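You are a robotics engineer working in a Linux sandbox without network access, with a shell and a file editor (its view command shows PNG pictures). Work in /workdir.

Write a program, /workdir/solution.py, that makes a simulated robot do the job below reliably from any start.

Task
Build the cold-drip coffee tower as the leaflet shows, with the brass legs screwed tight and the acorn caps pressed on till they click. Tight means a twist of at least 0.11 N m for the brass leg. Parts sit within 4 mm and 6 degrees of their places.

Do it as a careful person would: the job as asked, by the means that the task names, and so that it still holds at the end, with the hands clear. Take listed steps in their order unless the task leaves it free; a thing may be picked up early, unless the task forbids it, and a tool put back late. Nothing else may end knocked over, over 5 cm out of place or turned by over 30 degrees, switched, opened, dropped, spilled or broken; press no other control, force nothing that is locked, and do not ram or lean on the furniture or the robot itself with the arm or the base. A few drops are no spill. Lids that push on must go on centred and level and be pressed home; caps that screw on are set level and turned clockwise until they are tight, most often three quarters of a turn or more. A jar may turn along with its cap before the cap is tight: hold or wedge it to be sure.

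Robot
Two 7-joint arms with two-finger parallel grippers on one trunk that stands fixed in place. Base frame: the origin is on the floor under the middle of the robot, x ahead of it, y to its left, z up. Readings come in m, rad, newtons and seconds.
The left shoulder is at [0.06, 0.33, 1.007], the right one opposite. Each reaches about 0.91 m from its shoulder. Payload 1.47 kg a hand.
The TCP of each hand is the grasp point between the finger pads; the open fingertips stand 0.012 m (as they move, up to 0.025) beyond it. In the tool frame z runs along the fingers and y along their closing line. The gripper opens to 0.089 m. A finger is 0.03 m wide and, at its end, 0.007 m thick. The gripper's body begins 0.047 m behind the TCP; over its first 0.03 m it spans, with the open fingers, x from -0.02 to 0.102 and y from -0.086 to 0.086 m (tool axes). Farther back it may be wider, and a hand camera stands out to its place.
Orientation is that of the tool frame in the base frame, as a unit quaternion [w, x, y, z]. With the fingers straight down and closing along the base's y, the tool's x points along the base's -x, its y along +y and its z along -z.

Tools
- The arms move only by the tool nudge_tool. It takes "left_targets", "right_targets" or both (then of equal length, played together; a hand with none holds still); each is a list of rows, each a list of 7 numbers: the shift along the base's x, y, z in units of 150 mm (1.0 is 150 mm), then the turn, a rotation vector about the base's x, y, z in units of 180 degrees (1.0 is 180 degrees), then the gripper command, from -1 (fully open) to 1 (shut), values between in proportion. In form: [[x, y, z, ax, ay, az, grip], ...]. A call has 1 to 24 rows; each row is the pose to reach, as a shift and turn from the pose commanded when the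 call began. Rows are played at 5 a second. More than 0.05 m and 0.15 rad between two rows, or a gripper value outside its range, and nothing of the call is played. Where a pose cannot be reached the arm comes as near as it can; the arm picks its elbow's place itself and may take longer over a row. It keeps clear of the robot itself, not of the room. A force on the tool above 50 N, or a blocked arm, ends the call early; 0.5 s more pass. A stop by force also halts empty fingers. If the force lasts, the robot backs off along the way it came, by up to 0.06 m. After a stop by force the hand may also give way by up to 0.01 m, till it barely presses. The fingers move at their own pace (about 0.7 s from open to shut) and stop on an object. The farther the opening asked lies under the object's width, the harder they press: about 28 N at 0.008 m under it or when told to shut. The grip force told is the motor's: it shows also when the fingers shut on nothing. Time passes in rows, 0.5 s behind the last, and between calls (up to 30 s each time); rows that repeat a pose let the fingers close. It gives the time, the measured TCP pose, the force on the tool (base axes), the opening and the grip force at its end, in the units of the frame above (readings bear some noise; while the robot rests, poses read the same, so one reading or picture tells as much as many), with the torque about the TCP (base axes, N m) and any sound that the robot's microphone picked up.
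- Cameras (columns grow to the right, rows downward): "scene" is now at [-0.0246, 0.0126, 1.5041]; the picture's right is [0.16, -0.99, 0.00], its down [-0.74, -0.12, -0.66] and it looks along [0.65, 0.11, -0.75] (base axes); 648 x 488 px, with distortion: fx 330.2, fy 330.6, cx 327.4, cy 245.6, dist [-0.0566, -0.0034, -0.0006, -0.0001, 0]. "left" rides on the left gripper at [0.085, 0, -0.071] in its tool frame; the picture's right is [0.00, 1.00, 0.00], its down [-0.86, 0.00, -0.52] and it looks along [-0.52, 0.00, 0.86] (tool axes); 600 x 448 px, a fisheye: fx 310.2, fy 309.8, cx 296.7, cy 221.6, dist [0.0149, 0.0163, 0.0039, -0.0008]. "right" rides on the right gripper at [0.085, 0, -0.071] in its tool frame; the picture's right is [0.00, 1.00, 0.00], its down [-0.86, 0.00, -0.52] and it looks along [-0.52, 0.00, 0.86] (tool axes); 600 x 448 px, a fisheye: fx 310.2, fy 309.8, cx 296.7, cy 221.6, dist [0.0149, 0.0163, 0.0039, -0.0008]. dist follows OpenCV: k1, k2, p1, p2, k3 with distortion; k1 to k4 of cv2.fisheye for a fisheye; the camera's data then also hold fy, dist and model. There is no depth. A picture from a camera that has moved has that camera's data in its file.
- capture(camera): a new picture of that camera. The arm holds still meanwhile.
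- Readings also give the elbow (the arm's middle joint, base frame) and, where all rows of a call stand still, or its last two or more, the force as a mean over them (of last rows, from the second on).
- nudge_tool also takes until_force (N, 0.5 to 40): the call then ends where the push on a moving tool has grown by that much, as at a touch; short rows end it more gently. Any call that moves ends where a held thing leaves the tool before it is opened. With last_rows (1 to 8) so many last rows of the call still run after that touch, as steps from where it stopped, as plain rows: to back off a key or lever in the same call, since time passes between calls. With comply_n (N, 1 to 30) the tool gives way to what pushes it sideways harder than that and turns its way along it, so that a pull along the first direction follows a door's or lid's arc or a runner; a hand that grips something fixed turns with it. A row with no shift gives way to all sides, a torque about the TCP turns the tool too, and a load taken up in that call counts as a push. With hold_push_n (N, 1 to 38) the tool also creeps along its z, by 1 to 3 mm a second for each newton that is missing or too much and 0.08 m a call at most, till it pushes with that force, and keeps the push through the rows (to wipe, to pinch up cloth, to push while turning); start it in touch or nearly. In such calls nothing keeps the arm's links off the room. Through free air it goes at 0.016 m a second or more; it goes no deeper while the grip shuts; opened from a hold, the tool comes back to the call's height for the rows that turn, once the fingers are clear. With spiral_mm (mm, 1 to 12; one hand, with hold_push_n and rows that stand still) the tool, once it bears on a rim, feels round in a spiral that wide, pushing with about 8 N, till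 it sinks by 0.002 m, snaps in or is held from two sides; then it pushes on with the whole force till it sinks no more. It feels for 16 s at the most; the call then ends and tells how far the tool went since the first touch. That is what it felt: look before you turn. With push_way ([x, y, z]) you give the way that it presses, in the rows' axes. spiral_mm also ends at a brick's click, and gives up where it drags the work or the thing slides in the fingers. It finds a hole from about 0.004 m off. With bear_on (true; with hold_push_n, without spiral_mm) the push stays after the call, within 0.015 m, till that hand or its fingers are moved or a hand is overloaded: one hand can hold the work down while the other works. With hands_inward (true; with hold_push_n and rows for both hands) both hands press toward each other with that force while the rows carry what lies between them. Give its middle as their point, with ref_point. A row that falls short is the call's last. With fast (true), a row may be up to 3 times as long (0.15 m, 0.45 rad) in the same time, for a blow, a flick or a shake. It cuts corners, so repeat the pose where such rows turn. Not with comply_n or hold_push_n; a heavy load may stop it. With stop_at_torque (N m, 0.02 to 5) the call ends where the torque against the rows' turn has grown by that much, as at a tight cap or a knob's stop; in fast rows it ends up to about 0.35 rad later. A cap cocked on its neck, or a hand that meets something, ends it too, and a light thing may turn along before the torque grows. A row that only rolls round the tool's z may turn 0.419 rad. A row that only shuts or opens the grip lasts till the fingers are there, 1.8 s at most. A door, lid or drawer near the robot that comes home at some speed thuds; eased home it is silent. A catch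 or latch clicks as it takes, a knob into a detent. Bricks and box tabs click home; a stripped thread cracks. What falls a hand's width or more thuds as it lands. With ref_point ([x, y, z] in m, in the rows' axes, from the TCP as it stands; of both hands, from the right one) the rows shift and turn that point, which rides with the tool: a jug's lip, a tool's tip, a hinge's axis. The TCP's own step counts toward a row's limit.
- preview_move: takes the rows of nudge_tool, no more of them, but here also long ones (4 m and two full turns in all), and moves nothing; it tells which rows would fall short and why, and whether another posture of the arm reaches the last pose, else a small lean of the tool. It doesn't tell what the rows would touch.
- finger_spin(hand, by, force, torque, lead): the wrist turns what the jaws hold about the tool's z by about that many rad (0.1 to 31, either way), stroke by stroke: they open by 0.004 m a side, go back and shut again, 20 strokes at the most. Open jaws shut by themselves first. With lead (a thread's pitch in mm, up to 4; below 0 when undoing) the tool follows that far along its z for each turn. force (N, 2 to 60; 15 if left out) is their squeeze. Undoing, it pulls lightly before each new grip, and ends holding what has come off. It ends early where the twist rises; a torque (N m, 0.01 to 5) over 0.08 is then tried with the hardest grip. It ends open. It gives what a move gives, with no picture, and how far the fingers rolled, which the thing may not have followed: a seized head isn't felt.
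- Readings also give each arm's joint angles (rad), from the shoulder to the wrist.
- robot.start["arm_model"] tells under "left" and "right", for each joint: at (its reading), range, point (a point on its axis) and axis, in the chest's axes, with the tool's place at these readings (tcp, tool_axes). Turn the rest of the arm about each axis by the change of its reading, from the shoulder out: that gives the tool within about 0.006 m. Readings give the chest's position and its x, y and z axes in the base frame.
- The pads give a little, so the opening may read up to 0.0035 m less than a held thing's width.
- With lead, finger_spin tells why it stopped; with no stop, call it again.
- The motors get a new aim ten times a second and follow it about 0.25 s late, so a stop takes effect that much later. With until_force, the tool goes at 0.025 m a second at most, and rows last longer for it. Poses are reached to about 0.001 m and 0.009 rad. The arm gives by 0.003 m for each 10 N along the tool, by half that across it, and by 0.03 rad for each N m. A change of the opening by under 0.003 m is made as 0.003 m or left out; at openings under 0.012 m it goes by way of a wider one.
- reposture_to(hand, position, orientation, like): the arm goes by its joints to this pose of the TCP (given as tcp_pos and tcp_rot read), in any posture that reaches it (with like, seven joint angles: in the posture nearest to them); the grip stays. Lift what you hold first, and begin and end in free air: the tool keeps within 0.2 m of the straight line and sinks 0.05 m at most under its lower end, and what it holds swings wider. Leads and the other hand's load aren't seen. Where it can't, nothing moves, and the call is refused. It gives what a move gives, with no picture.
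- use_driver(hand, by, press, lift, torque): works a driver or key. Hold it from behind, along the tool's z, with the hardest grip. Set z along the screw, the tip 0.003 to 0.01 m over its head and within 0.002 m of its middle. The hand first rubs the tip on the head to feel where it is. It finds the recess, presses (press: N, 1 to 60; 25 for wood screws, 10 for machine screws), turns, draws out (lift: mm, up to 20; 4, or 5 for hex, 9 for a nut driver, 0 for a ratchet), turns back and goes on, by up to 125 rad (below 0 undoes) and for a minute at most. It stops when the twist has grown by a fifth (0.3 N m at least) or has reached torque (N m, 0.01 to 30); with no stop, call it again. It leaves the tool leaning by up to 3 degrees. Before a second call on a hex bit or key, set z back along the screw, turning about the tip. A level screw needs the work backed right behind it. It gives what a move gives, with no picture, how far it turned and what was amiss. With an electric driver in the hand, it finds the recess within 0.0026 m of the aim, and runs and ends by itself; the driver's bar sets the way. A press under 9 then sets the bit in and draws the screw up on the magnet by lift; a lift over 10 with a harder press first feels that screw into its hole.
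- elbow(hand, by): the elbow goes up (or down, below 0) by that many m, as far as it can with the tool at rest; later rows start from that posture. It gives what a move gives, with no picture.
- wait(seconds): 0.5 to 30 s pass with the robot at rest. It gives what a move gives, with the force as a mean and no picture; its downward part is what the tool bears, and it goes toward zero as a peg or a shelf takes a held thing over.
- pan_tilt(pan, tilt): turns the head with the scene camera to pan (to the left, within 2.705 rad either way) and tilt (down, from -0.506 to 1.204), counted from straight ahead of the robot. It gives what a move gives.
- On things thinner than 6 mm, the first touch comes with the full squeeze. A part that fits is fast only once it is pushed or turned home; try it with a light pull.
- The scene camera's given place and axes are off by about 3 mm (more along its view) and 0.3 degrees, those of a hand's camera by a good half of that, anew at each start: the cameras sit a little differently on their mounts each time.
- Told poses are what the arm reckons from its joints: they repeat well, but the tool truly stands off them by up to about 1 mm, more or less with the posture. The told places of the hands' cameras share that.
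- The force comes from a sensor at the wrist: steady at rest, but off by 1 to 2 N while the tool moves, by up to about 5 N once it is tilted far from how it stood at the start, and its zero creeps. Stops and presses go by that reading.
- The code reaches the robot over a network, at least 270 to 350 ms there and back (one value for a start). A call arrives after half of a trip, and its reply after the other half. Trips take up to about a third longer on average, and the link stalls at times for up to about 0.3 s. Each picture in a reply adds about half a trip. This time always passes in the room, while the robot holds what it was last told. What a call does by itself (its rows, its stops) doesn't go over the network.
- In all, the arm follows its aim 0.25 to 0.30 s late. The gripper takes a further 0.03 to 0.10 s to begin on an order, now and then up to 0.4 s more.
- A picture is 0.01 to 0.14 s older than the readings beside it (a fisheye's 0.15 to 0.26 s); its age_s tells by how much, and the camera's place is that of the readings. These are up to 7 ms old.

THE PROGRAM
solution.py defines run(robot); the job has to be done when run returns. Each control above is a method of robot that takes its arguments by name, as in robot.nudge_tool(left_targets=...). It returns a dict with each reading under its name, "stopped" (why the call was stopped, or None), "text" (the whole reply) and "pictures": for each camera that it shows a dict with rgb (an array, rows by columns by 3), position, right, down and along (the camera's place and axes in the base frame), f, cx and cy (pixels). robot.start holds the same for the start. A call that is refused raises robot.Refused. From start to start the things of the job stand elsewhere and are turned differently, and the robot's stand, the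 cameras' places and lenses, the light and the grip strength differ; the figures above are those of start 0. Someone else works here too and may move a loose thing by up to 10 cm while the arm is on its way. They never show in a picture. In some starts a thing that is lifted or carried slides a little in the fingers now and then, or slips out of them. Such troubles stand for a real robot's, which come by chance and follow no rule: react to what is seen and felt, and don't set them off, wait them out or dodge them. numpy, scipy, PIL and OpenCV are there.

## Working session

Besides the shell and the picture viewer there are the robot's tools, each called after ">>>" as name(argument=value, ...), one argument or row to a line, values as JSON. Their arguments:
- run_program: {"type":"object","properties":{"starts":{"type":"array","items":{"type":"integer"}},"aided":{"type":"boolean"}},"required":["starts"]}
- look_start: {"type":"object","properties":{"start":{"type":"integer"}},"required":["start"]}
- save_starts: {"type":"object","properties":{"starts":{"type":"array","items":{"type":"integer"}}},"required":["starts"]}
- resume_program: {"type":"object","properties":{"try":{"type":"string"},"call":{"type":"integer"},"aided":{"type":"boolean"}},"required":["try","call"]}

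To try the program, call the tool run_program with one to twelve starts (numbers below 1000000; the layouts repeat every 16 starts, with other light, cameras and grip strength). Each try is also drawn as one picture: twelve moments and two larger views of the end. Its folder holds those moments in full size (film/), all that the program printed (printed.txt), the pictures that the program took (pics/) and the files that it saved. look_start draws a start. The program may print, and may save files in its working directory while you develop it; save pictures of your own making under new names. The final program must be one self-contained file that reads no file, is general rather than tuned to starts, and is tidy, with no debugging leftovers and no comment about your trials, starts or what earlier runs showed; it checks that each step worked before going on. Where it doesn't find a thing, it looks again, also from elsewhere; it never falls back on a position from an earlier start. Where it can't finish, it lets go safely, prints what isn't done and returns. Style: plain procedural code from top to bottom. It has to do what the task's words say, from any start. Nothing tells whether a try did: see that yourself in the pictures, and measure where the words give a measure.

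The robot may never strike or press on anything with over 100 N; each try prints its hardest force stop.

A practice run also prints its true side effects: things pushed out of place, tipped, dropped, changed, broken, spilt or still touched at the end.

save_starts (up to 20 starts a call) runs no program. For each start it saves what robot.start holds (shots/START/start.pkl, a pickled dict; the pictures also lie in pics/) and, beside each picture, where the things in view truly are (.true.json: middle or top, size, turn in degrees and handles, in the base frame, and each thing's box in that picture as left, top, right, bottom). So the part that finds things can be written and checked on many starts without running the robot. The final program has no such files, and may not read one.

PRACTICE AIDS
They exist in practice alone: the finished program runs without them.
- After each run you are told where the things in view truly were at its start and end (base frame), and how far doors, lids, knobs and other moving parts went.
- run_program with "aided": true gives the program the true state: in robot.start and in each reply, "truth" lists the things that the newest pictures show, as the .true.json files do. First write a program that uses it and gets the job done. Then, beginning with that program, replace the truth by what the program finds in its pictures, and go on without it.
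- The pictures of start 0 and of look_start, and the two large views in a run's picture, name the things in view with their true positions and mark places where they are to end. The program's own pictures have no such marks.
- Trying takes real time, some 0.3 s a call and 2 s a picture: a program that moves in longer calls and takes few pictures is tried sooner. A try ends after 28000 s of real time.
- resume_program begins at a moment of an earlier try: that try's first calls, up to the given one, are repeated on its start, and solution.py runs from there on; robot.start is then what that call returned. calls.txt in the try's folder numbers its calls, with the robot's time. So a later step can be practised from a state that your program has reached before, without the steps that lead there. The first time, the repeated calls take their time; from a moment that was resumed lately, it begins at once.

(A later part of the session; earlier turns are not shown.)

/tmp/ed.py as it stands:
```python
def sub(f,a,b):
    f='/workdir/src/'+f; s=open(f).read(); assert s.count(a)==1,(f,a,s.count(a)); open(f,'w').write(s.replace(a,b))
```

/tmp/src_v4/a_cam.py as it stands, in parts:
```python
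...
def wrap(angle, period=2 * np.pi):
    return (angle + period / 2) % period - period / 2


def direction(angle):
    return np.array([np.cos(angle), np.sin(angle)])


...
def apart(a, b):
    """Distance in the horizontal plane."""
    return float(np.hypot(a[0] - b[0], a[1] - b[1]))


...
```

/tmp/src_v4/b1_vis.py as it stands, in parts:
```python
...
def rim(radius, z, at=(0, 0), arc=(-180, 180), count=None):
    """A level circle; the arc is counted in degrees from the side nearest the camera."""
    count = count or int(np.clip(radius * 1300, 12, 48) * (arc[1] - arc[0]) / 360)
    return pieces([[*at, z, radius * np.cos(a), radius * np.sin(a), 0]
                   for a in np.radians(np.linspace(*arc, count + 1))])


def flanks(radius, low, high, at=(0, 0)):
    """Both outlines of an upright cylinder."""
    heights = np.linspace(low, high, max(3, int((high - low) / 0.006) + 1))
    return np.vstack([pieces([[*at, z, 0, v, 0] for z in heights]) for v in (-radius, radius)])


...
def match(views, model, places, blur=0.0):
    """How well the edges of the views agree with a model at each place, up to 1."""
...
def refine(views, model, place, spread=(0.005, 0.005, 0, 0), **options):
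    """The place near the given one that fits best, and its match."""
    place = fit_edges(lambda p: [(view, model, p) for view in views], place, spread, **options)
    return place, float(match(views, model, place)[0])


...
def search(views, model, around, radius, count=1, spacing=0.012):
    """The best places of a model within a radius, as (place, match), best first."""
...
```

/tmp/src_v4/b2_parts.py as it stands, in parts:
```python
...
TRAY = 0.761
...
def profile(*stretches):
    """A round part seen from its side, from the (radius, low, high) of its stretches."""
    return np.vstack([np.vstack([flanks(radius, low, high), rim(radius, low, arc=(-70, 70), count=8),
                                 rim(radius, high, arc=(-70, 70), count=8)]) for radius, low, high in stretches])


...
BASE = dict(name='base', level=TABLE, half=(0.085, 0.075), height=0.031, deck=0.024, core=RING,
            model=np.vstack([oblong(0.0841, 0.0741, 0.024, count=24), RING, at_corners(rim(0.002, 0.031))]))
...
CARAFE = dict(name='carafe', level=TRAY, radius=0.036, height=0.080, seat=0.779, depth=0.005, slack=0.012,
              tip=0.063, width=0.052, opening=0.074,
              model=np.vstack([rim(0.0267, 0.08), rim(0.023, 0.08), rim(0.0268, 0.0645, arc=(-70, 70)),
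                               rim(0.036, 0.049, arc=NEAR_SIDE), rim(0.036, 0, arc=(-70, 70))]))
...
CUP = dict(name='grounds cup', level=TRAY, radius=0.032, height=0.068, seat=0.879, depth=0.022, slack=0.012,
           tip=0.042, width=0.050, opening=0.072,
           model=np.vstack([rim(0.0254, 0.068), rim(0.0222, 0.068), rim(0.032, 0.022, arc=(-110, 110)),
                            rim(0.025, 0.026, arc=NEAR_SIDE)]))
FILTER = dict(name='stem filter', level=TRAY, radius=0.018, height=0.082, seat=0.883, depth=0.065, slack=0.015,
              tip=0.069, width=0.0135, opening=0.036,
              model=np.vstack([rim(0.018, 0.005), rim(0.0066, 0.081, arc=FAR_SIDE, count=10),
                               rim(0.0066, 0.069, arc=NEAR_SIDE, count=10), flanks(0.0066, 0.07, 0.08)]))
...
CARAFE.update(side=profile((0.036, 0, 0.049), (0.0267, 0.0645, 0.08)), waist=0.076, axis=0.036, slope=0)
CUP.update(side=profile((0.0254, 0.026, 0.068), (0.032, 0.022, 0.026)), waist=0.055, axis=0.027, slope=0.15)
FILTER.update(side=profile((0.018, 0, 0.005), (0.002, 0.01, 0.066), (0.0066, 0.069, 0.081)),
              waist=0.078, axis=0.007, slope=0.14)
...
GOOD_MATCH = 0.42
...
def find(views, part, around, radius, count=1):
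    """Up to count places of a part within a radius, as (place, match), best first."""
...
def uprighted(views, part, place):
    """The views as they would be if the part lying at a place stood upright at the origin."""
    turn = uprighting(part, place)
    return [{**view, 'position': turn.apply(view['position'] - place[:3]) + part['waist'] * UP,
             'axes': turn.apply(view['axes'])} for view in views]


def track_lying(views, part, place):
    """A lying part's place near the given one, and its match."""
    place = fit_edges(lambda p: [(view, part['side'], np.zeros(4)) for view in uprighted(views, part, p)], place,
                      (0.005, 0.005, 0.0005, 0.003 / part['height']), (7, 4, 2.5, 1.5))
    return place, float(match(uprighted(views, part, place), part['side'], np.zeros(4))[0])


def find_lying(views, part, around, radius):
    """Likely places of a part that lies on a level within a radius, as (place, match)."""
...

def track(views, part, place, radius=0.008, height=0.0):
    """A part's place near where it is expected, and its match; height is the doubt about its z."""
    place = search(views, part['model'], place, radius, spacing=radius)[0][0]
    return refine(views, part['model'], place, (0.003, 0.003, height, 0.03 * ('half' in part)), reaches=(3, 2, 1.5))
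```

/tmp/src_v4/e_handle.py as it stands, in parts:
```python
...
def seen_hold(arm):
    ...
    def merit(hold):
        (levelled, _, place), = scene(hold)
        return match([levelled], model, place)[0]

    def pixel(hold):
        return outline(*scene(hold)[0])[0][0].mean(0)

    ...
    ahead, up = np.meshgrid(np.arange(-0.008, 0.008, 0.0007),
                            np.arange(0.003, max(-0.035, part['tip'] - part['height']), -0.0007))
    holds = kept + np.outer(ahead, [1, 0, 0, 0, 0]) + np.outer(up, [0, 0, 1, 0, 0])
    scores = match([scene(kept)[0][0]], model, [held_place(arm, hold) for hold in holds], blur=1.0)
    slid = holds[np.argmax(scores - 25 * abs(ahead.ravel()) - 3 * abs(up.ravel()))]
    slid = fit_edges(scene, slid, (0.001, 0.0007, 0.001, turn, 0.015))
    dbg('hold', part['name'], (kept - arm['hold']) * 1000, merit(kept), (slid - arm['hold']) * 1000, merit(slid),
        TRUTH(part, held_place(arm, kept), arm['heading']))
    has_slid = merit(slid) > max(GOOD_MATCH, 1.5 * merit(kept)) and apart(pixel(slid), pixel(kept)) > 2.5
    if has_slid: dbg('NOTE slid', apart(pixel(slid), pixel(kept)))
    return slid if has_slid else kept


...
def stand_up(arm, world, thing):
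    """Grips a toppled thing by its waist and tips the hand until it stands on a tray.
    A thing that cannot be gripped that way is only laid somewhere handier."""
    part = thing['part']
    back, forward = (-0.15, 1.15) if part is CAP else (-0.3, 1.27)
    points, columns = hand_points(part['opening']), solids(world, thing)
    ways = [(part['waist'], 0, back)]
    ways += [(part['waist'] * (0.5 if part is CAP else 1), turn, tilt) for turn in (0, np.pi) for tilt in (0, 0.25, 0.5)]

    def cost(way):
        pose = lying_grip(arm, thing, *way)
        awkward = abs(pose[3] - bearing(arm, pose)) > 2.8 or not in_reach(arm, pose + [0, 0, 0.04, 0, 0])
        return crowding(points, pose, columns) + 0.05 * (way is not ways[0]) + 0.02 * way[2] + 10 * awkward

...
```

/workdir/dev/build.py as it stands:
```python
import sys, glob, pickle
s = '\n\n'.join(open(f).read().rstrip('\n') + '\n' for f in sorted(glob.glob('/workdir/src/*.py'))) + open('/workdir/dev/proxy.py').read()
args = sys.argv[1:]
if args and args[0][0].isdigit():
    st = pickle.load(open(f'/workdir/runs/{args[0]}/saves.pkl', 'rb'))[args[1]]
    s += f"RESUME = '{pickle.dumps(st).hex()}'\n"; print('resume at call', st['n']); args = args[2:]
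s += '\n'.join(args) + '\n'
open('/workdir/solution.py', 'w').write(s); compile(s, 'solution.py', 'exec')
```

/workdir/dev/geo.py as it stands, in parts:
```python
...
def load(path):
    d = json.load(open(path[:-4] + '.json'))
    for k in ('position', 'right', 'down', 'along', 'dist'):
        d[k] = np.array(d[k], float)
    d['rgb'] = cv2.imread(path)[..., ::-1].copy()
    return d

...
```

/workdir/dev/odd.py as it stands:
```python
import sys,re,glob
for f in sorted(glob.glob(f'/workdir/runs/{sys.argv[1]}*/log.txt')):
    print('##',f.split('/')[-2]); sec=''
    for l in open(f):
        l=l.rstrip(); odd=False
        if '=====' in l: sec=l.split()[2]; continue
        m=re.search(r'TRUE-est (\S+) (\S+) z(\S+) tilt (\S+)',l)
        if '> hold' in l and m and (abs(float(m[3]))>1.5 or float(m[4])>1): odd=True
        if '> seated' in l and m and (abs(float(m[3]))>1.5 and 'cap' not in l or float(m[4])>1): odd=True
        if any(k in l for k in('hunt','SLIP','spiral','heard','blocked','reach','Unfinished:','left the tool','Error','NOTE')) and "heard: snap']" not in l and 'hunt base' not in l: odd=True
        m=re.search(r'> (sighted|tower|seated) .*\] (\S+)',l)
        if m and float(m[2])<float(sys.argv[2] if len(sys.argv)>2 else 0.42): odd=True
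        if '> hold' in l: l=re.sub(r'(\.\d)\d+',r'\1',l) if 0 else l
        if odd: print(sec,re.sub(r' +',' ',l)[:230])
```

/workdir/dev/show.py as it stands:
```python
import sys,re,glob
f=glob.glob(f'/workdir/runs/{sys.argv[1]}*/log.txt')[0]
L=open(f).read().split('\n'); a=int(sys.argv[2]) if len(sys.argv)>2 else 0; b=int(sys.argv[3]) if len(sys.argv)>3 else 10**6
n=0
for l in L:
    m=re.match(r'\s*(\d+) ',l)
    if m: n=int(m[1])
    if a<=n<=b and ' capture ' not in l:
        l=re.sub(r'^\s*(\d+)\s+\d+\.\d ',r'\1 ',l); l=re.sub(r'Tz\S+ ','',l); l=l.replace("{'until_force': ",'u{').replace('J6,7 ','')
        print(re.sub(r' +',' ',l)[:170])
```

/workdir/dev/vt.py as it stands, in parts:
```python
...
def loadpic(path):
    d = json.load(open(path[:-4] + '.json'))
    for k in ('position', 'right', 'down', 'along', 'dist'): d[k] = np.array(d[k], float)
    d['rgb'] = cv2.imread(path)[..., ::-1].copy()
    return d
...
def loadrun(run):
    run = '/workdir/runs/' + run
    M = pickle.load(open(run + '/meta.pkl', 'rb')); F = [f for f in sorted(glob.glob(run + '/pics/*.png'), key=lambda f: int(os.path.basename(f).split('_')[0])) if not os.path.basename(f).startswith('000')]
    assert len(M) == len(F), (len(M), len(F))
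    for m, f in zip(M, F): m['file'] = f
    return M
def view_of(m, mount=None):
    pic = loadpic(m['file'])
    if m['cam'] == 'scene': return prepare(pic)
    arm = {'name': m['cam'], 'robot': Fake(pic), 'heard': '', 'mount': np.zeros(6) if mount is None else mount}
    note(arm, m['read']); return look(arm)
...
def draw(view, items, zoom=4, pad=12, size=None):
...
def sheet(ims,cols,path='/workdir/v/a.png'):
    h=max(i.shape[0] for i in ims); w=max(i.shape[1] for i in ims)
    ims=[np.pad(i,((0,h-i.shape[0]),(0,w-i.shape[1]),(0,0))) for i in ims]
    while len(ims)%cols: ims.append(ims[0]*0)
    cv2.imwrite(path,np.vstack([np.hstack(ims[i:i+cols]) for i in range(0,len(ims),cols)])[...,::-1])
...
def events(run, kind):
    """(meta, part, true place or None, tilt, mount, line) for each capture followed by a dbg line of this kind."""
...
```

```bash
cd /workdir && grep -n "> tower\|> hunt\|> base\|> goal\|seated brass" runs/029_start58/log.txt | head -24; python3 dev/show.py 029_start58 8 58 | grep -v "^ > \(black\|acorn\|brass\)" | head -70
```

```text
12:     > hunt base 0.7528 [0.5845 0.003  0.755  0.8629] False other 0
14:     > goal [0.5132 0.0159]
17:     > tower base [-0.2  0.2  0.  -9.4] 0.6957 TRUE-est -1.4 0.8 z0.0 tilt 0 yaw 0.1
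21:     > tower base [-0.1 -0.3  0.   2.2] 0.672 TRUE-est -1.2 1.1 z0.0 tilt 0 yaw -0.0
29:     > tower base [ -4.9  -2.4   0.  -10.6] 0.7114 TRUE-est -1.3 1.5 z0.0 tilt 0 yaw -0.3
40:     > tower base [ 0.4  1.2  0.  -1.4] 0.7084 TRUE-est -1.6 0.3 z0.0 tilt 0 yaw -0.2
49:     > base [0.5086 0.0147 0.755  0.8415] TRUE-est -1.6 0.3 z0.0 tilt 0 yaw -0.2
66:     > tower base [-2.8  1.8  0.   8.7] 0.5856 TRUE-est 1.2 -1.5 z0.0 tilt 0 yaw -0.7
75:     > base [0.5058 0.0165 0.755  0.8502] TRUE-est 1.2 -1.5 z0.0 tilt 0 yaw -0.7
101:     > tower base [ 1.6 -1.9  0.  -6.1] 0.7974 TRUE-est -0.4 0.4 z0.0 tilt 0 yaw -0.4
124:     > hunt brass leg 0.7536 [0.4515 0.2339 0.761  0.    ] False other 0
158:     > seated brass leg [-0.3  8.4  0.   0. ] 0.6233 TRUE-est 0.5 -0.5 z0.0 tilt 0
163:     > tower base [ 0.7  3.   0.  -1. ] 0.4533 TRUE-est -0.1 0.4 z0.0 tilt 0 yaw 3.7
198:     > seated brass leg [ 2.1 -0.2  0.   0. ] 0.7395 TRUE-est 0.5 -0.2 z0.0 tilt 0
204:     > tower base [ 0.7 -0.9  0.  16.4] 0.486 TRUE-est -2.8 1.2 z0.0 tilt 0 yaw 1.8
239:     > seated brass leg [-5.1 -0.   0.   0. ] 0.5885 TRUE-est 0.7 -0.0 z0.0 tilt 0
244:     > tower base [-4.2  0.5  0.   8.4] 0.4633 TRUE-est 2.4 -0.3 z0.0 tilt 0 yaw 1.3
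280:     > seated brass leg [ 1.7 -2.8  0.   0. ] 0.687 TRUE-est -0.2 -0.3 z0.0 tilt 0
286:     > tower base [ 4.  -0.9  0.  12.3] 0.5347 TRUE-est -2.7 0.7 z0.0 tilt 0 yaw 1.6
318:     > tower base [-2.4  0.3  0.  21.2] 0.6073 TRUE-est -0.2 0.4 z0.0 tilt 0 yaw 0.4
350:     > tower wide-hole shelf [0.4 0.3 0.  3.2] 0.5466 TRUE-est -0.1 -0.6 z0.0 tilt 0 yaw 0.2
380:     > tower grounds cup [0.2 0.5 0.  0. ] 0.7504 TRUE-est -0.3 0.1 z0.0 tilt 0
412:     > tower wide-hole shelf [-0.2 -0.4  0.   2.1] 0.5025 TRUE-est -0.1 -0.7 z0.0 tilt 0 yaw 0.1
446:     > tower wide-hole shelf [-0.2  0.2  0.   3.3] 0.4879 TRUE-est 0.1 -0.9 z0.0 tilt 0 yaw -0.1
9 l 502.9 101.1 999.6 F[0.3, 0.2, 0.1] gap88.7 [0.8, -0.0] 
 > hunt base 0.7528 [0.5845 0.003 0.755 0.8629] False other 0
 > ===== draw_base_near call 10
 > goal [0.5132 0.0159]
11 l 584.3 2.7 899.8 F[-0.1, 0.0, 0.1] gap0.0 [1.1, 0.0] 
 > tower base [-0.2 0.2 0. -9.4] 0.6957 TRUE-est -1.4 0.8 z0.0 tilt 0 yaw 0.1
13 l 569.6 5.8 825.3 F[0.0, 0.0, 0.2] gap0.0 [0.9, 0.0] 
14 l 569.5 5.5 814.7 F[0.1, 0.1, 0.3] gap0.0 [0.9, 0.0] u{4} 
 > tower base [-0.1 -0.3 0. 2.2] 0.672 TRUE-est -1.2 1.1 z0.0 tilt 0 yaw -0.0
16 l 570.0 5.7 803.6 F[0.0, 0.0, 0.6] gap0.0 [0.9, 0.0] u{3} row 9 (left hand): TOUCH 
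17 l 538.8 13.3 803.4 F[13.3, -1.4, 6.5] gap0.0 [0.8, 0.1] {'hold_push_n': 6} 
18 l 488.1 19.8 803.3 F[8.5, 0.6, 8.7] gap0.0 [0.7, 0.1] {'hold_push_n': 6} 
19 l 487.8 19.7 803.4 F[1.7, 3.0, 8.5] gap0.0 [0.7, 0.1] 
20 l 484.4 18.7 826.8 F[0.2, 0.0, -0.1] gap0.0 [0.8, 0.1] 
21 l 504.6 15.5 893.9 F[0.1, -0.2, -0.1] gap0.0 [1.0, 0.0] 
 > tower base [ -4.9 -2.4 0. -10.6] 0.7114 TRUE-est -1.3 1.5 z0.0 tilt 0 yaw -0.3
 > ===== find_left_parts call 22
23 l 506.7 14.7 924.8 F[0.3, -0.2, 0.0] gap88.7 [1.1, -1.2] 
24 l 508.5 14.1 949.9 F[0.2, -0.3, 0.1] gap88.7 [1.1, -2.2] 
26 l 507.9 13.2 869.7 F[0.0, 0.0, 0.0] gap88.7 [0.9, -0.7] 
28 l 508.1 13.4 949.8 F[0.2, -0.1, 0.0] gap88.7 [1.1, 0.8] 
30 l 508.4 13.6 869.5 F[0.0, -0.1, 0.2] gap88.7 [0.9, 2.2] 
 > tower base [ 0.4 1.2 0. -1.4] 0.7084 TRUE-est -1.6 0.3 z0.0 tilt 0 yaw -0.2
32 l 508.2 13.8 950.6 F[-0.1, 0.0, 0.3] gap88.7 [1.1, 0.0] 
33 l 635.1 332.1 999.9 F[0.2, -0.1, -0.1] gap88.7 [0.8, -0.0] 
35 l 525.1 332.7 999.8 F[0.2, -0.2, 0.0] gap88.7 [0.8, 0.0] 
37 l 415.1 333.3 999.8 F[0.1, -0.3, 0.0] gap88.7 [0.9, 0.1] 
 > mount [ 0.0153 1.0861 -0.0401 -1.3291 -1.3158 0.5763]
 > base [0.5086 0.0147 0.755 0.8415] TRUE-est -1.6 0.3 z0.0 tilt 0 yaw -0.2
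 > wide-hole shelf [0.4948 0.3685 0.779 1.5321] TRUE-est -0.8 -0.5 z0.0 tilt 0 yaw 0.2
 > narrow-hole shelf [0.6588 0.3621 0.779 1.5316] TRUE-est -0.8 -0.1 z0.0 tilt 0 yaw 0.2
39 l 400.0 420.1 1100.5 F[0.3, -0.1, 0.0] gap88.7 [1.5, 0.1] 
 > ===== find_right_parts call 39
40 r 508.0 14.3 949.9 F[-0.2, -0.7, -0.1] gap88.7 [1.1, 2.3] 
42 r 508.5 14.2 870.0 F[0.0, -0.1, 0.2] gap88.7 [1.0, 0.9] 
44 r 508.5 14.0 950.0 F[0.1, -0.3, -0.5] gap88.7 [1.2, -0.7] 
46 r 508.5 15.0 869.9 F[0.2, -0.5, -0.1] gap88.7 [1.0, -2.0] 
 > tower base [-2.8 1.8 0. 8.7] 0.5856 TRUE-est 1.2 -1.5 z0.0 tilt 0 yaw -0.7
48 r 508.5 14.6 950.0 F[0.2, -0.4, -0.4] gap88.7 [1.2, 0.1] 
49 r 671.5 -289.5 1000.0 F[0.3, -0.4, 0.0] gap88.7 [0.9, 0.0] 
51 r 561.0 -289.1 1000.0 F[0.1, -0.4, 0.0] gap88.7 [0.8, -0.0] 
53 r 451.3 -288.9 999.4 F[0.2, -0.4, 0.2] gap88.7 [0.8, -0.1] 
 > mount [ 0.0029 1.0853 -2.8025 -5.0547 4.2146 1.2541]
 > base [0.5058 0.0165 0.755 0.8502] TRUE-est 1.2 -1.5 z0.0 tilt 0 yaw -0.7
 > wide-hole shelf [0.4948 0.3685 0.779 1.5321] TRUE-est -0.8 -0.5 z0.0 tilt 0 yaw 0.2
 > narrow-hole shelf [0.6588 0.3621 0.779 1.5316] TRUE-est -0.8 -0.1 z0.0 tilt 0 yaw 0.2
 > carafe [ 0.5033 -0.3774 0.761 0. ] TRUE-est -0.3 0.4 z0.0 tilt 0
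 > grounds cup [ 0.6138 -0.3769 0.761 0. ] TRUE-est -0.8 0.9 z0.0 tilt 0
 > stem filter [ 0.5507 -0.2964 0.761 0. ] TRUE-est -0.7 0.4 z0.0 tilt 0
 > drip tank [ 0.7323 -0.3526 0.761 0. ] TRUE-est -1.3 1.6 z0.0 tilt 0
 > lid [ 0.6856 -0.2549 0.761 0. ] TRUE-est -1.6 -0.1 z0.0 tilt 0
55 r 399.7 -420.0 1100.5 F[0.0, -0.4, -0.3] gap88.7 [1.5, 0.0] 
 > ===== screw_legs call 55
 > ===== leg4 call 55
 > plan brass leg 0 take [ 0.4514 0.234 0.866 -0.2404 0. ] put [ 0.5801 0.0284 0.888 -0.5255 0. ] turns 0 0
56 l 449.6 49.2 886.0 F[0.0, 0.1, 0.2] gap39.4 [0.9, 0.1] 
 > tower base [ 1.6 -1.9 0. -6.1] 0.7974 TRUE-est -0.4 0.4 z0.0 tilt 0 yaw -0.4
58 l 451.0 233.9 948.6 F[0.0, -0.2, 0.3] gap39.4 [1.0, -0.0] 
```

```bash
cd /workdir && grep -h "> tower base" runs/029*/log.txt | awk '{print $(NF-8), $(NF)}' | tr '\n' ';'
```

```text
0.6655 -0.2;0.5228 -0.1;0.5165 3.4;0.4729 3.2;0.4829 3.3;0.7136 1.2;0.77 -0.2;0.673 -0.2;0.6523 -0.2;0.658 -0.4;0.6094 -0.1;0.5953 0.0;0.4965 -0.1;0.516 2.1;0.5522 1.4;0.6024 0.8;0.7837 0.2;0.7641 0.1;0.7141 0.2;0.7138 0.4;0.6398 0.1;0.618 0.5;0.7169 -0.0;0.5006 0.0;0.6928 0.3;0.7187 0.3;0.5508 0.8;0.7622 0.2;0.7606 0.4;0.6812 0.3;0.7076 0.1;0.651 0.3;0.6335 -0.5;0.589 -0.5;0.7044 -0.4;0.6439 -0.4;0.6718 0.8;0.683 0.6;0.6344 0.5;0.7403 0.5;0.7208 -0.3;0.6829 -0.3;0.6906 -0.3;0.6191 0.6;0.6172 0.6;0.6957 0.1;0.672 -0.0;0.7114 -0.3;0.7084 -0.2;0.5856 -0.7;0.7974 -0.4;0.4533 3.7;0.486 1.8;0.4633 1.3;0.5347 1.6;0.6073 0.4;0.616 -0.3;0.5091 -0.4;0.5307 0.8;0.7059 -0.4;0.5949 -0.5;0.7696 -0.5;0.7766 -0.4;0.7068 -0.3;0.6411 -0.3;0.5984 -0.4;0.6021 -0.4;0.6722 0.2;0.5538 -0.2;0.5272 1.1;0.5659 -0.6;0.6406 -0.4;0.7661 -0.2;0.7417 0.2;0.6786 0.4;0.6541 0.2;0.6353 0.2;0.5977 0.4;0.5949 0.7;0.4764 0.5;0.5776 0.3;0.5674 0.1;0.622 -0.5;0.7509 -0.4;0.7558 -0.4;0.7179 -0.4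;0.644 -0.4;0.5981 -0.1;0.6135 -0.2;
```

```bash
cd /workdir && cat > /tmp/h1.py <<'E'
import re,glob,numpy as np,collections
R=collections.defaultdict(list)
for f in sorted(glob.glob('/workdir/runs/02[2-9]*/log.txt')):
    for l in open(f):
        m=re.search(r'> hold (.*?) \[(.*?)\] (\S+) \[(.*?)\] (\S+) TRUE-est (\S+) (\S+) z(\S+) tilt (\S+)',l)
        if not m: continue
        k=np.array(m[2].split(),float); s=np.array(m[4].split(),float); mk,ms=float(m[3]),float(m[5]); e=np.array([m[6],m[7],m[8]],float)
        es=e-(s-k)[:3]
        R[m[1]].append((ms-mk,mk,ms,e[0],e[2],es[0],es[2],(s-k)[2],float(m[9])))
np.set_printoptions(precision=2,suppress=True,linewidth=200)
for n,r in R.items():
    r=np.array(r); print(n,len(r),'kept rms x,z',np.sqrt((r[:,3:5]**2).mean(0)),'slid rms',np.sqrt((r[:,5:7]**2).mean(0)), 'mean', r[:,3:7].mean(0))
    for x in r[np.argsort(-r[:,0])][:8]:
        if x[0]>0.07: print('   ',x)
E
python3 /tmp/h1.py
```

```text
brass leg 123 kept rms x,z [0.61 2.88] slid rms [0.72 1.07] mean [-0.28 -0.94 -0.38 -0.63]
    [  0.53   0.17   0.7    0.5  -13.    -0.2   -0.7  -12.3    0.  ]
    [  0.43   0.19   0.62  -1.6  -19.5   -2.    -1.8  -17.7    0.  ]
    [  0.37   0.19   0.56  -0.5  -14.8   -0.5   -1.1  -13.7    0.  ]
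    [ 0.26  0.39  0.65 -0.9  -2.4   0.1   1.6  -4.    1.  ]
    [ 0.24  0.51  0.74 -0.3  -1.7   0.2   0.5  -2.2   0.  ]
    [  0.18   0.28   0.47  -0.   -14.5    0.7   -8.    -6.5    0.  ]
    [ 0.08  0.56  0.64  1.   -0.7   0.7  -1.2   0.5   1.  ]
carafe 32 kept rms x,z [0.94 1.23] slid rms [1.17 1.62] mean [-0.75 -0.3  -0.86 -0.38]
    [ 0.17  0.56  0.73 -0.6   2.8  -1.3  -1.    3.8   0.  ]
    [ 0.16  0.6   0.76  0.6   2.4  -0.8  -0.7   3.1   0.  ]
wide-hole shelf 30 kept rms x,z [0.49 1.56] slid rms [0.59 0.84] mean [ 0.   -0.87 -0.15 -0.67]
    [ 0.58  0.21  0.79  0.8  -3.3  -0.6  -1.4  -1.9   1.  ]
    [ 0.47  0.2   0.68 -0.2  -6.8  -1.   -1.   -5.8   1.  ]
    [ 0.09  0.77  0.86  0.7  -1.    0.1  -1.1   0.1   0.  ]
    [ 0.08  0.8   0.87 -0.2  -1.   -1.   -1.1   0.1   0.  ]
grounds cup 29 kept rms x,z [0.6  0.99] slid rms [0.63 1.  ] mean [-0.12 -0.85 -0.11 -0.85]
stem filter 28 kept rms x,z [0.81 0.74] slid rms [0.81 1.2 ] mean [-0.03 -0.39 -0.14 -0.35]
    [ 0.1   0.59  0.68  2.1  -0.9   1.3  -1.9   1.    2.  ]
black post 112 kept rms x,z [0.63 1.38] slid rms [0.71 0.93] mean [-0.13 -0.63 -0.09 -0.55]
    [  0.24   0.28   0.52  -0.7  -12.8   -1.1   -2.8  -10.     1.  ]
    [ 0.13  0.4   0.53  0.1  -0.   -0.7  -3.    3.    1.  ]
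    [ 0.1   0.56  0.65 -0.4  -0.6  -1.3  -4.6   4.    0.  ]
narrow-hole shelf 28 kept rms x,z [0.52 2.32] slid rms [0.48 2.06] mean [-0.01 -1.3   0.05 -1.12]
    [ 0.42  0.29  0.71 -0.8  -5.8  -0.1  -0.7  -5.1   0.  ]
    [ 0.07  0.73  0.81 -0.4  -1.1   0.1  -1.   -0.1   0.  ]
drip tank 26 kept rms x,z [0.96 2.14] slid rms [1.02 2.73] mean [ 0.42 -1.71  0.1  -2.57]
    [ 0.1   0.58  0.68  0.6  -6.7   1.5  -2.9  -3.8   2.  ]
lid 26 kept rms x,z [0.8  1.16] slid rms [0.91 1.52] mean [ 0.19 -0.7   0.55 -0.96]
    [ 0.1   0.67  0.76 -1.2  -1.3  -0.8  -2.2   0.9   1.  ]
    [ 0.09  0.71  0.8  -0.6   0.8   0.5   0.6   0.2   0.  ]
    [ 0.08  0.58  0.67  0.   -0.6   0.4  -1.4   0.8   1.  ]
    [ 0.08  0.71  0.79 -0.8   0.4   0.    0.    0.4   0.  ]
acorn cap 2 kept rms x,z [0.35 0.16] slid rms [0.28 0.7 ] mean [-0.35  0.05  0.2   0.65]
```

```bash
cd /workdir && cat > /tmp/h2.py <<'E'
import re,glob,numpy as np
n=0
for f in sorted(glob.glob('/workdir/runs/02[3-9]*/log.txt')):
    for l in open(f):
        m=re.search(r'> hold acorn cap \[(.*?)\] (\S+) \[(.*?)\] (\S+)',l)
        if not m: continue
        n+=1
        k=np.array(m[1].split(),float); s=np.array(m[3].split(),float); mk,ms=float(m[2]),float(m[4])
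        if ms-mk>0.1: print(f.split('/')[-2],mk,ms,np.round(s-k,1))
print(n)
E
python3 /tmp/h2.py; cat /tmp/ed.py
```

```text
029_start61 0.456 0.6388 [ 0.5 -0.3  3.2  0.  -4.2]
66
def sub(f,a,b):
    f='/workdir/src/'+f; s=open(f).read(); assert s.count(a)==1,(f,a,s.count(a)); open(f,'w').write(s.replace(a,b))
```

```bash
cd /workdir && cat > /tmp/y1.py <<'E'
exec(open('/workdir/dev/vt.py').read())
import glob
rng=np.random.default_rng(0)
def track2(views, part, place, radius=0.008):
    turns = np.arange(-3, 4) * 0.03 if 'half' in part else [0]
    starts=[search(views, part['model'], place + [0, 0, 0, turn], radius, spacing=radius)[0][0] for turn in turns]
    return max((refine(views, part['model'], s, (0.003, 0.003, 0, 0.03 * ('half' in part)), reaches=(3, 2, 1.5)) for s in starts), key=lambda i:i[1])
out=[]
for run in ['029_start50','029_start58','029_start51','029_start61']:
    for m,part,P,tilt,mount,l in events(run,'tower'):
        if P is None or part is not BASE: continue
        v=view_of(m,mount)
        g=P+[*rng.uniform(-0.004,0.004,2),0,rng.choice([-1,1])*rng.uniform(0.03,0.08)]
        t=time.time(); a=track([v],part,g); t1=time.time()-t; b=track2([v],part,g); t2=time.time()-t-t1
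        e=lambda r:(apart(r[0],P)*1000,np.degrees(wrap(r[0][3]-P[3],np.pi)),r[1])
        out.append([*e(a),*e(b),t1,t2])
out=np.array(out); np.set_printoptions(precision=2)
print(len(out), 'old bad',(abs(out[:,1])>1).sum(),'new bad',(abs(out[:,4])>1).sum(), out[:,6:].mean(0)); print(out[abs(out[:,4])>0.8]); print(np.sqrt((out[:,3:5]**2).mean(0)))
E
python3 /tmp/y1.py
```

```text
44 old bad 26 new bad 4 [0.05 0.38]
[[ 1.06  0.93  0.65  1.07  0.85  0.65  0.05  0.39]
 [ 0.77  1.48  0.62  0.77  1.39  0.62  0.05  0.37]
 [ 1.44  2.24  0.56  1.4   1.24  0.59  0.03  0.19]
 [ 0.96 -2.74  0.52  1.14 -0.9   0.59  0.05  0.36]
 [ 1.7  -0.86  0.67  1.69 -1.02  0.67  0.07  0.38]
 [ 1.39 -1.9   0.55  1.36  0.83  0.56  0.05  0.33]
 [ 0.79  1.39  0.52  0.77  1.15  0.53  0.05  0.34]]
[1.08 0.55]
```

```bash
cd /workdir && cat > /tmp/e1.py <<'E'
exec(open('/tmp/ed.py').read())
sub('b2_parts.py','''    place = search(views, part['model'], place, radius, spacing=radius)[0][0]
    return refine(views, part['model'], place, (0.003, 0.003, height, 0.03 * ('half' in part)), reaches=(3, 2, 1.5))''',
'''    step = 0.03 * ('half' in part)
    starts = [search(views, part['model'], place + [0, 0, 0, turn], radius, spacing=radius)[0][0]
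              for turn in np.unique(np.arange(-3, 4) * step)]
    fits = [refine(views, part['model'], start, (0.003, 0.003, 0, step), reaches=(3, 2, 1.5)) for start in starts]
    return max(fits, key=lambda item: item[1])''')
sub('b2_parts.py','''def track(views, part, place, radius=0.008, height=0.0):
    """A part's place near where it is expected, and its match; height is the doubt about its z."""''',
'''def track(views, part, place, radius=0.008):
    """A part's place near where it is expected, and its match."""''')
sub('e_handle.py','''    has_slid = merit(slid) > max(GOOD_MATCH, 1.5 * merit(kept)) and apart(pixel(slid), pixel(kept)) > 2.5
''','''    clearly_better = merit(slid) > max(GOOD_MATCH, merit(kept) + min(0.5 * merit(kept), 0.2))
    has_slid = clearly_better and apart(pixel(slid), pixel(kept)) > 2.5
''')
E
python3 /tmp/e1.py; grep -n "height=" src/*.py | grep track; grep -h "> tower\|> seated.*shelf\|> sighted.*shelf" runs/029*/log.txt | grep -v base | python3 -c "
import sys,re,collections,numpy as np
R=collections.defaultdict(list)
for l in sys.stdin:
    m=re.search(r'> (\w+ .*?) \[.*\] (\S+) TRUE-est (\S+) (\S+) z\S+ tilt \S+(?: yaw (\S+))?',l)
    if m: R[m[1]].append([float(m[2]),np.hypot(float(m[3]),float(m[4])),abs(float(m[5] or 0))])
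for k,v in R.items(): v=np.array(v); print(k,len(v),'score min/mean',v[:,0].min(),v[:,0].mean().round(2),'err mean/max',v[:,1].mean().round(2),v[:,1].max().round(1),'yaw max',v[:,2].max())
"
```

```text
sighted wide-hole shelf 16 score min/mean 0.793 0.86 err mean/max 0.63 1.5 yaw max 0.6
seated wide-hole shelf 8 score min/mean 0.5308 0.61 err mean/max 0.7 1.2 yaw max 0.7
tower wide-hole shelf 48 score min/mean 0.4742 0.55 err mean/max 1.11 2.1 yaw max 0.8
tower grounds cup 8 score min/mean 0.7232 0.76 err mean/max 0.57 0.9 yaw max 0.0
sighted narrow-hole shelf 16 score min/mean 0.7294 0.86 err mean/max 0.8 1.3 yaw max 0.6
seated narrow-hole shelf 8 score min/mean 0.5112 0.59 err mean/max 0.89 1.9 yaw max 0.7
tower narrow-hole shelf 40 score min/mean 0.4201 0.55 err mean/max 1.01 2.1 yaw max 0.7
tower drip tank 8 score min/mean 0.6059 0.62 err mean/max 0.81 1.1 yaw max 0.0
```

```bash
cd /workdir && python3 dev/build.py 029_start63 set_cup "DEV['TOPPLE']={'grounds cup':[(0,1.1)],'stem filter':[(0.3,1.0)],'black post':[(0,0.9)],'drip tank':[(0.3,0.9)]}"
```

```text
resume at call 208
```

>>> resume_program(
  try="029_start63",
  call=208,
  aided=true,
)

```text
start 63: the program ran to its end; ended at 939 s after 30 calls; force stops 0; side effects: none; picture: runs/030_start63/film.png
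truly, at the start (base frame, m): coffee tower base middle [0.66, 0.079, 0.77], turned 92.0 degrees; wide-hole shelf middle [0.529, 0.433, 0.785], turned -84.0 degrees; narrow-hole shelf middle [0.692, 0.448, 0.785], turned -84.0 degrees; black post middle [0.477, -0.094, 0.819], turned -90.0 degrees; black post middle [0.557, -0.093, 0.819], turned -90.0 degrees; black post middle [0.637, -0.093, 0.819], turned -90.0 degrees; black post middle [0.717, -0.093, 0.819], turned -90.0 degrees; cold brew carafe middle [0.483, -0.272, 0.801], turned -90.0 degrees; grounds cup middle [0.593, -0.281, 0.795], turned -90.0 degrees; stem filter middle [0.537, -0.195, 0.802], turned -90.0 degrees; drip tank middle [0.713, -0.268, 0.811], turned -90.0 degrees; drip tank lid middle [0.675, -0.167, 0.777], turned -90.0 degrees; brass leg middle [0.504, 0.294, 0.832], turned -84.0 degrees; brass leg middle [0.584, 0.301, 0.832], turned -84.0 degrees; brass leg middle [0.663, 0.309, 0.832], turned -84.0 degrees; brass leg middle [0.743, 0.317, 0.832], turned -84.0 degrees
truly, at the end (base frame, m): coffee tower base middle [0.54, 0.101, 0.77], turned 92.0 degrees; wide-hole shelf middle [0.539, 0.101, 0.895], turned 92.0 degrees; narrow-hole shelf middle [0.692, 0.448, 0.785], turned -84.0 degrees; black post middle [0.477, -0.094, 0.819], turned -90.0 degrees; black post middle [0.557, -0.093, 0.819], turned -90.0 degrees; black post middle [0.637, -0.093, 0.819], turned -90.0 degrees; black post middle [0.717, -0.093, 0.819], turned -90.0 degrees; cold brew carafe middle [0.54, 0.1, 0.819], turned -10.0 degrees; grounds cup middle [0.533, -0.244, 0.795], turned -82.0 degrees; stem filter middle [0.537, -0.195, 0.802], turned -90.0 degrees; drip tank middle [0.713, -0.268, 0.811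], turned -90.0 degrees; drip tank lid middle [0.675, -0.167, 0.777], turned -90.0 degrees; brass leg middle [0.59, 0.044, 0.85], turned -105.0 degrees; brass leg middle [0.586, 0.16, 0.85], turned -97.0 degrees; brass leg middle [0.494, 0.041, 0.85], turned -112.0 degrees; brass leg middle [0.49, 0.157, 0.85], turned -103.0 degrees
Stopped: the grounds cup cannot be found.
Not done: set cup, set filter, set posts, lay narrow shelf, press caps, set tank, set lid
```

```bash
cd /workdir && python3 dev/odd.py 030; cat > /tmp/t2.py <<'E'
exec(open('/workdir/dev/vt.py').read())
M=loadrun('030_start63'); S=list(pickle.load(open('/workdir/runs/030_start63/saves.pkl','rb')).values())[-1]; mount=S['arms'][1]['mount']
for m in M[-4:]:
    print([ (t['centre'],t['tilt'],t['yaw']) for t in m['truth'] if t['name']=='grounds cup'])
sheet([loadpic(m['file'])['rgb'] for m in M[-4:]],2)
E
python3 /tmp/t2.py
```

```text
## 030_start63
set_cup  > NOTE topple 0 1.1
set_cup  > NOTE aside [ 0.506 -0.2468 0.8188 0.1845 1.1 ] [ 0.593 -0.2817 0.761 0. ] 0.02393 60
set_cup  > hunt grounds cup 0.2965 [ 0.5748 -0.2295 0.7879 0.3915] True other 0.2908
set_cup  > hunt grounds cup 0.3237 [ 0.5807 -0.2417 0.7884 0.1118] True other 0.2634
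set_cup  > hunt grounds cup 0.356 [ 0.7182 -0.1496 0.788 3.2946] True other 0.2609
set_cup  > Unfinished: the grounds cup cannot be found
[([0.533, -0.244, 0.795], 63, -82.0)]
[([0.533, -0.244, 0.795], 63, -82.0)]
[([0.533, -0.244, 0.795], 63, -82.0)]
[([0.533, -0.244, 0.795], 63, -82.0)]
```

View /workdir/v/a.png

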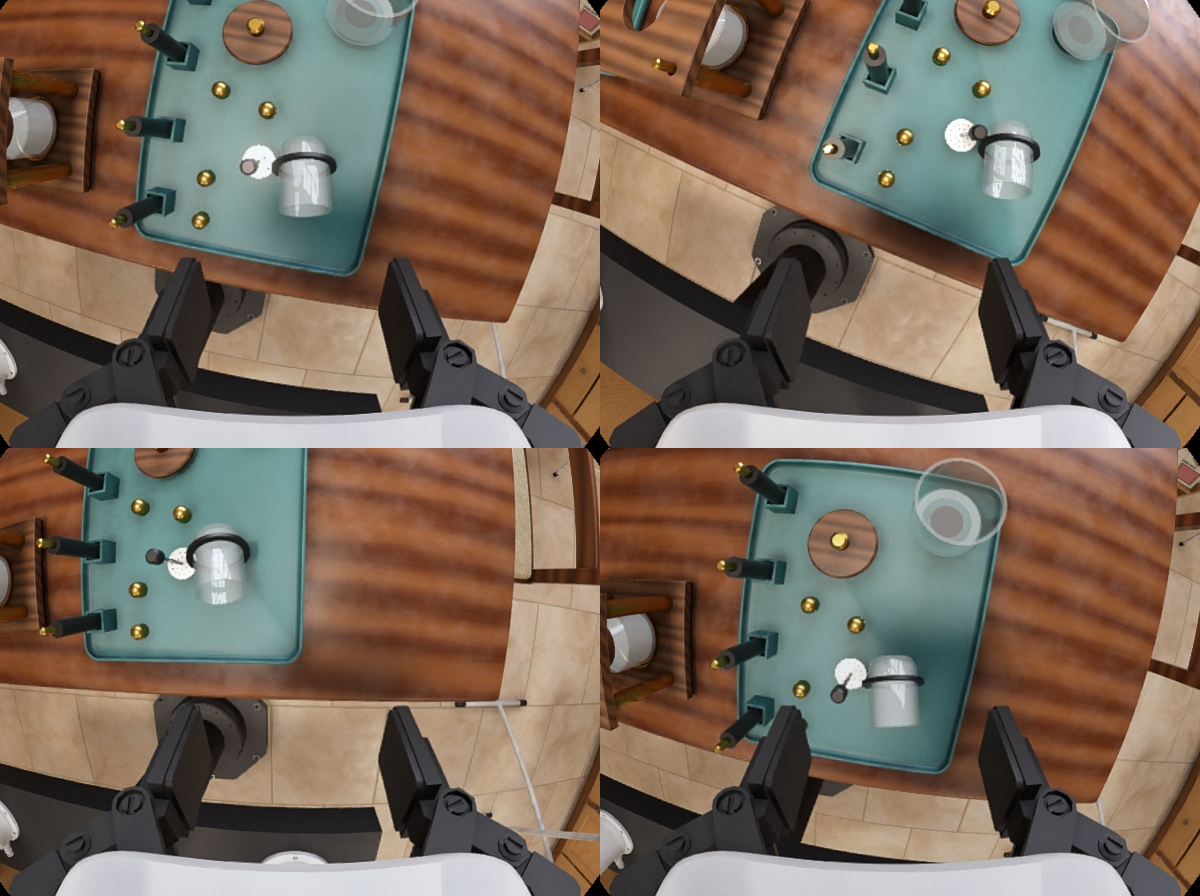

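```bash
cd /workdir && cat > /tmp/e2.py <<'E'
exec(open('/tmp/ed.py').read())
sub('b2_parts.py',"waist=0.055, axis=0.027, slope=0.15)","waist=0.055, axis=0.0435, slope=-0.47)")
sub('e_handle.py',"(-0.3, 1.27)\n","(-0.3, 1.27 + min(0, part['slope']))\n")
E
python3 /tmp/e2.py; cat > /tmp/t3.py <<'E'
exec(open('/workdir/dev/vt.py').read())
M=loadrun('030_start63'); S=list(pickle.load(open('/workdir/runs/030_start63/saves.pkl','rb')).values())[-1]; mount=S['arms'][1]['mount']
V=[view_of(m,mount) for m in M[-4:-2]]
F=sorted(find_lying(V,CUP,np.array([0.506,-0.2468,TRAY,0]),0.125),key=lambda f:-f[1]); print(F[:3])
ims=[draw(v,[(CUP['side'],np.zeros(4))],size=380) for v in uprighted(V,CUP,F[0][0])]
M=loadrun('028_start38'); S=list(pickle.load(open('/workdir/runs/028_start38/saves.pkl','rb')).values())[-1]; mount=S['arms'][1]['mount']
V=[view_of(m,mount) for m in M[52:54]]
F=sorted(find_lying(V,FILTER,np.array([0.52,-0.3,TRAY,0]),0.125),key=lambda f:-f[1]); print(F[:3]); print(find(V,FILTER,np.array([0.52,-0.3,TRAY,0]),0.125))
ims+=[draw(v,[(FILTER['side'],np.zeros(4))],size=380) for v in uprighted(V,FILTER,F[0][0])]
sheet(ims,4)
E
python3 /tmp/t3.py
```

```text
[(array([ 0.5155, -0.2488,  0.8051,  3.3594]), 0.601774969818991), (array([ 0.5155, -0.2489,  0.8051,  3.3671]), 0.6007412189733587), (array([ 0.5155, -0.2487,  0.8051,  3.35  ]), 0.5998964594996185)]
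[(array([ 0.6161, -0.3597,  0.768 ,  1.6792]), 0.3121599360771177), (array([ 0.5162, -0.2636,  0.7682,  4.7239]), 0.3080639936807222), (array([ 0.467 , -0.2649,  0.7684,  4.7904]), 0.3058752403505197)]
[(array([ 0.4698, -0.2674,  0.761 ,  0.    ]), 0.3068496588805751)]
```

View /workdir/v/a.png

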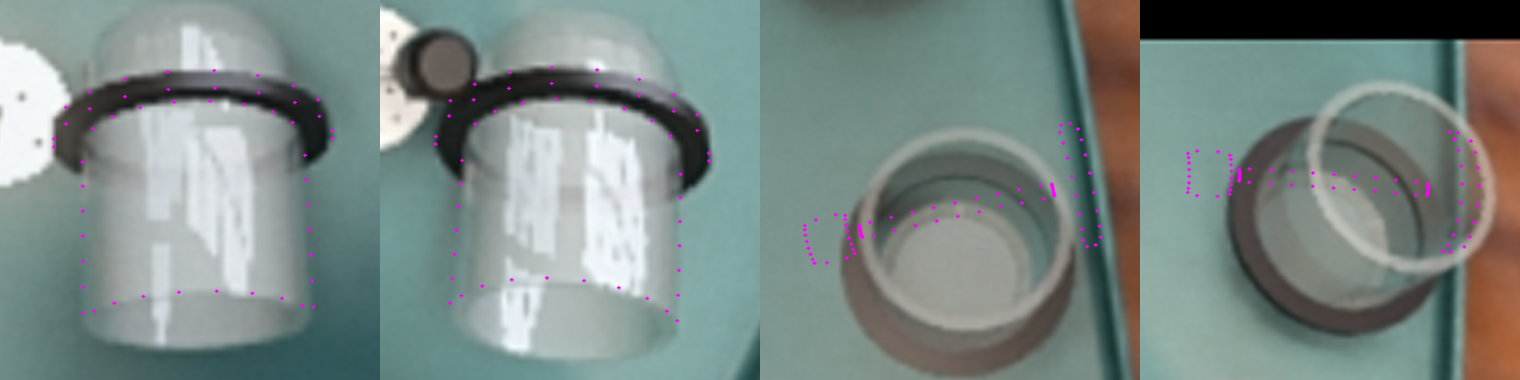

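```bash
cd /workdir && cat > /tmp/t4.py <<'E'
exec(open('/workdir/dev/vt.py').read())
M=loadrun('028_start38'); S=list(pickle.load(open('/workdir/runs/028_start38/saves.pkl','rb')).values())[-1]; mount=S['arms'][1]['mount']
V=[view_of(m,mount) for m in (M[52],M[53],M[69],M[70])]
c=np.array([0.477,-0.298,0.773]); best=[]
for yaw in np.arange(0,6.28,0.03):
    p=np.array([*(c[:2]+0.0366*direction(yaw)),TRAY+0.007,yaw]); best.append((match(uprighted(V[:2],FILTER,p),FILTER['side'],np.zeros(4),blur=1.5)[0],p))
s,p=max(best,key=lambda b:b[0]); p,s2=track_lying(V[:2],FILTER,p); print(s,s2,p)
sheet([draw(v,[(FILTER['side'],np.zeros(4))],size=380) for v in uprighted(V,FILTER,p)],4)
E
python3 /tmp/t4.py
```

```text
0.2343514574979153 0.4078367826110752 [ 0.4416 -0.2926  0.7685  2.993 ]
```

View /workdir/v/a.png

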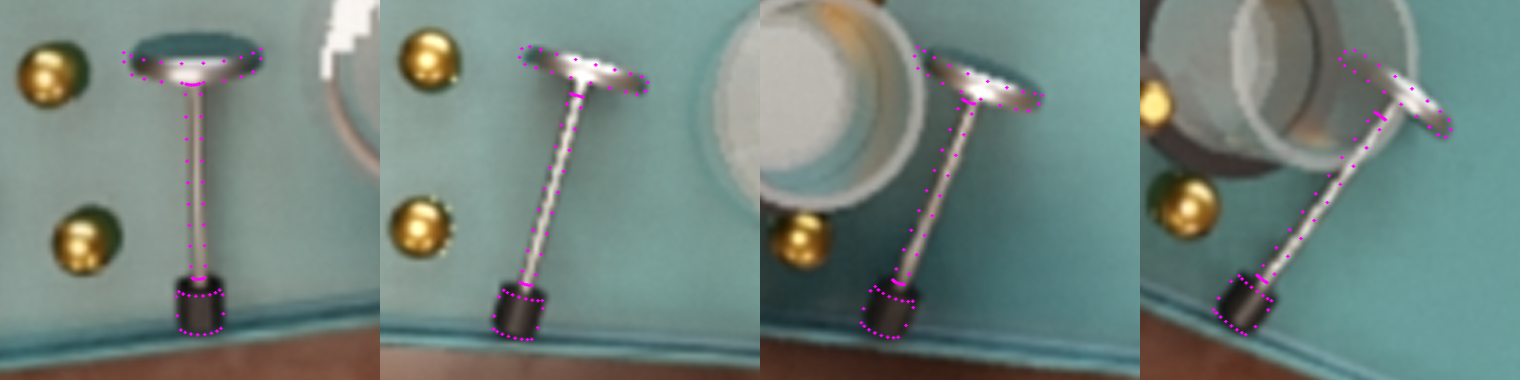

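```bash
cd /workdir && cat > /tmp/e3.py <<'E'
exec(open('/tmp/ed.py').read())
sub('b2_parts.py','''    return np.vstack([np.vstack([flanks(radius, low, high), rim(radius, low, arc=(-70, 70), count=8),
                                 rim(radius, high, arc=(-70, 70), count=8)]) for radius, low, high in stretches])''',
'''    return np.vstack([flanks(*stretch) for stretch in stretches]
                     + [rim(radius, z, arc=(-70, 70), count=min(8, round(500 * radius)))
                        for radius, *ends in stretches for z in ends])''')
sub('b2_parts.py',"(0.002, 0.01, 0.066), (0.0066, 0.069, 0.081))","(0.002, 0.008, 0.067), (0.0066, 0.069, 0.082))")
E
python3 /tmp/e3.py; cat > /tmp/t5.py <<'E'
exec(open('/workdir/dev/vt.py').read())
M=loadrun('028_start38'); S=list(pickle.load(open('/workdir/runs/028_start38/saves.pkl','rb')).values())[-1]; mount=S['arms'][1]['mount']
for pair in ((52,53),(69,70),(48,49)):
    V=[view_of(M[i],mount) for i in pair]
    F=sorted(find_lying(V,FILTER,np.array([0.52,-0.3,TRAY,0]),0.125),key=lambda f:-f[1]); print(F[:2], F[-1])
    if pair[0]==52:
        ims=[draw(v,[(FILTER['side'],np.zeros(4))],size=380) for v in uprighted(V,FILTER,F[0][0])]
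        for k,seg in enumerate([flanks(0.018,0,0.005),flanks(0.002,0.008,0.067),flanks(0.0015,0.008,0.067),flanks(0.0066,0.069,0.082),*[rim(r,z,arc=(-70,70),count=8) for r,z in((0.018,0),(0.018,0.005),(0.0066,0.069),(0.0066,0.082))]]):
            print(k,[round(match([v],seg,np.zeros(4))[0],2) for v in uprighted(V,FILTER,F[0][0])])
    if pair[0]==48: print(sorted(find_lying(V,CARAFE,np.array([0.52,-0.33,TRAY,0]),0.125),key=lambda f:-f[1])[0])
sheet(ims,4)
E
python3 /tmp/t5.py
```

```text
[(array([ 0.5099, -0.2982,  0.7679,  0.0288]), 0.34057753055573947), (array([ 0.5098, -0.299 ,  0.7678,  6.2961]), 0.3322317490430251)] (array([ 0.4267, -0.2618,  0.768 ,  4.5188]), 0.2269648677862035)
0 [np.float64(-0.8), np.float64(-0.74)]
1 [np.float64(0.64), np.float64(0.51)]
2 [np.float64(0.62), np.float64(0.57)]
3 [np.float64(-0.07), np.float64(0.58)]
4 [np.float64(0.04), np.float64(0.48)]
5 [np.float64(0.8), np.float64(0.88)]
6 [np.float64(-0.39), np.float64(-0.45)]
7 [np.float64(0.77), np.float64(-0.1)]
[(array([ 0.4418, -0.2936,  0.7683,  2.979 ]), 0.5840192530597407), (array([ 0.4417, -0.2935,  0.7684,  2.9734]), 0.5716880301292627)] (array([ 0.4304, -0.2575,  0.768 ,  4.6522]), 0.2531491202948733)
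[(array([ 0.4416, -0.2936,  0.7683,  2.9369]), 0.5579402370520722), (array([ 0.4416, -0.2937,  0.7683,  2.9426]), 0.5556862383345913)] (array([ 0.4249, -0.2515,  0.7681,  4.5064]), 0.22321985245663212)
(array([ 0.5134, -0.3517,  0.7972,  3.7198]), 0.5641905152217603)
```

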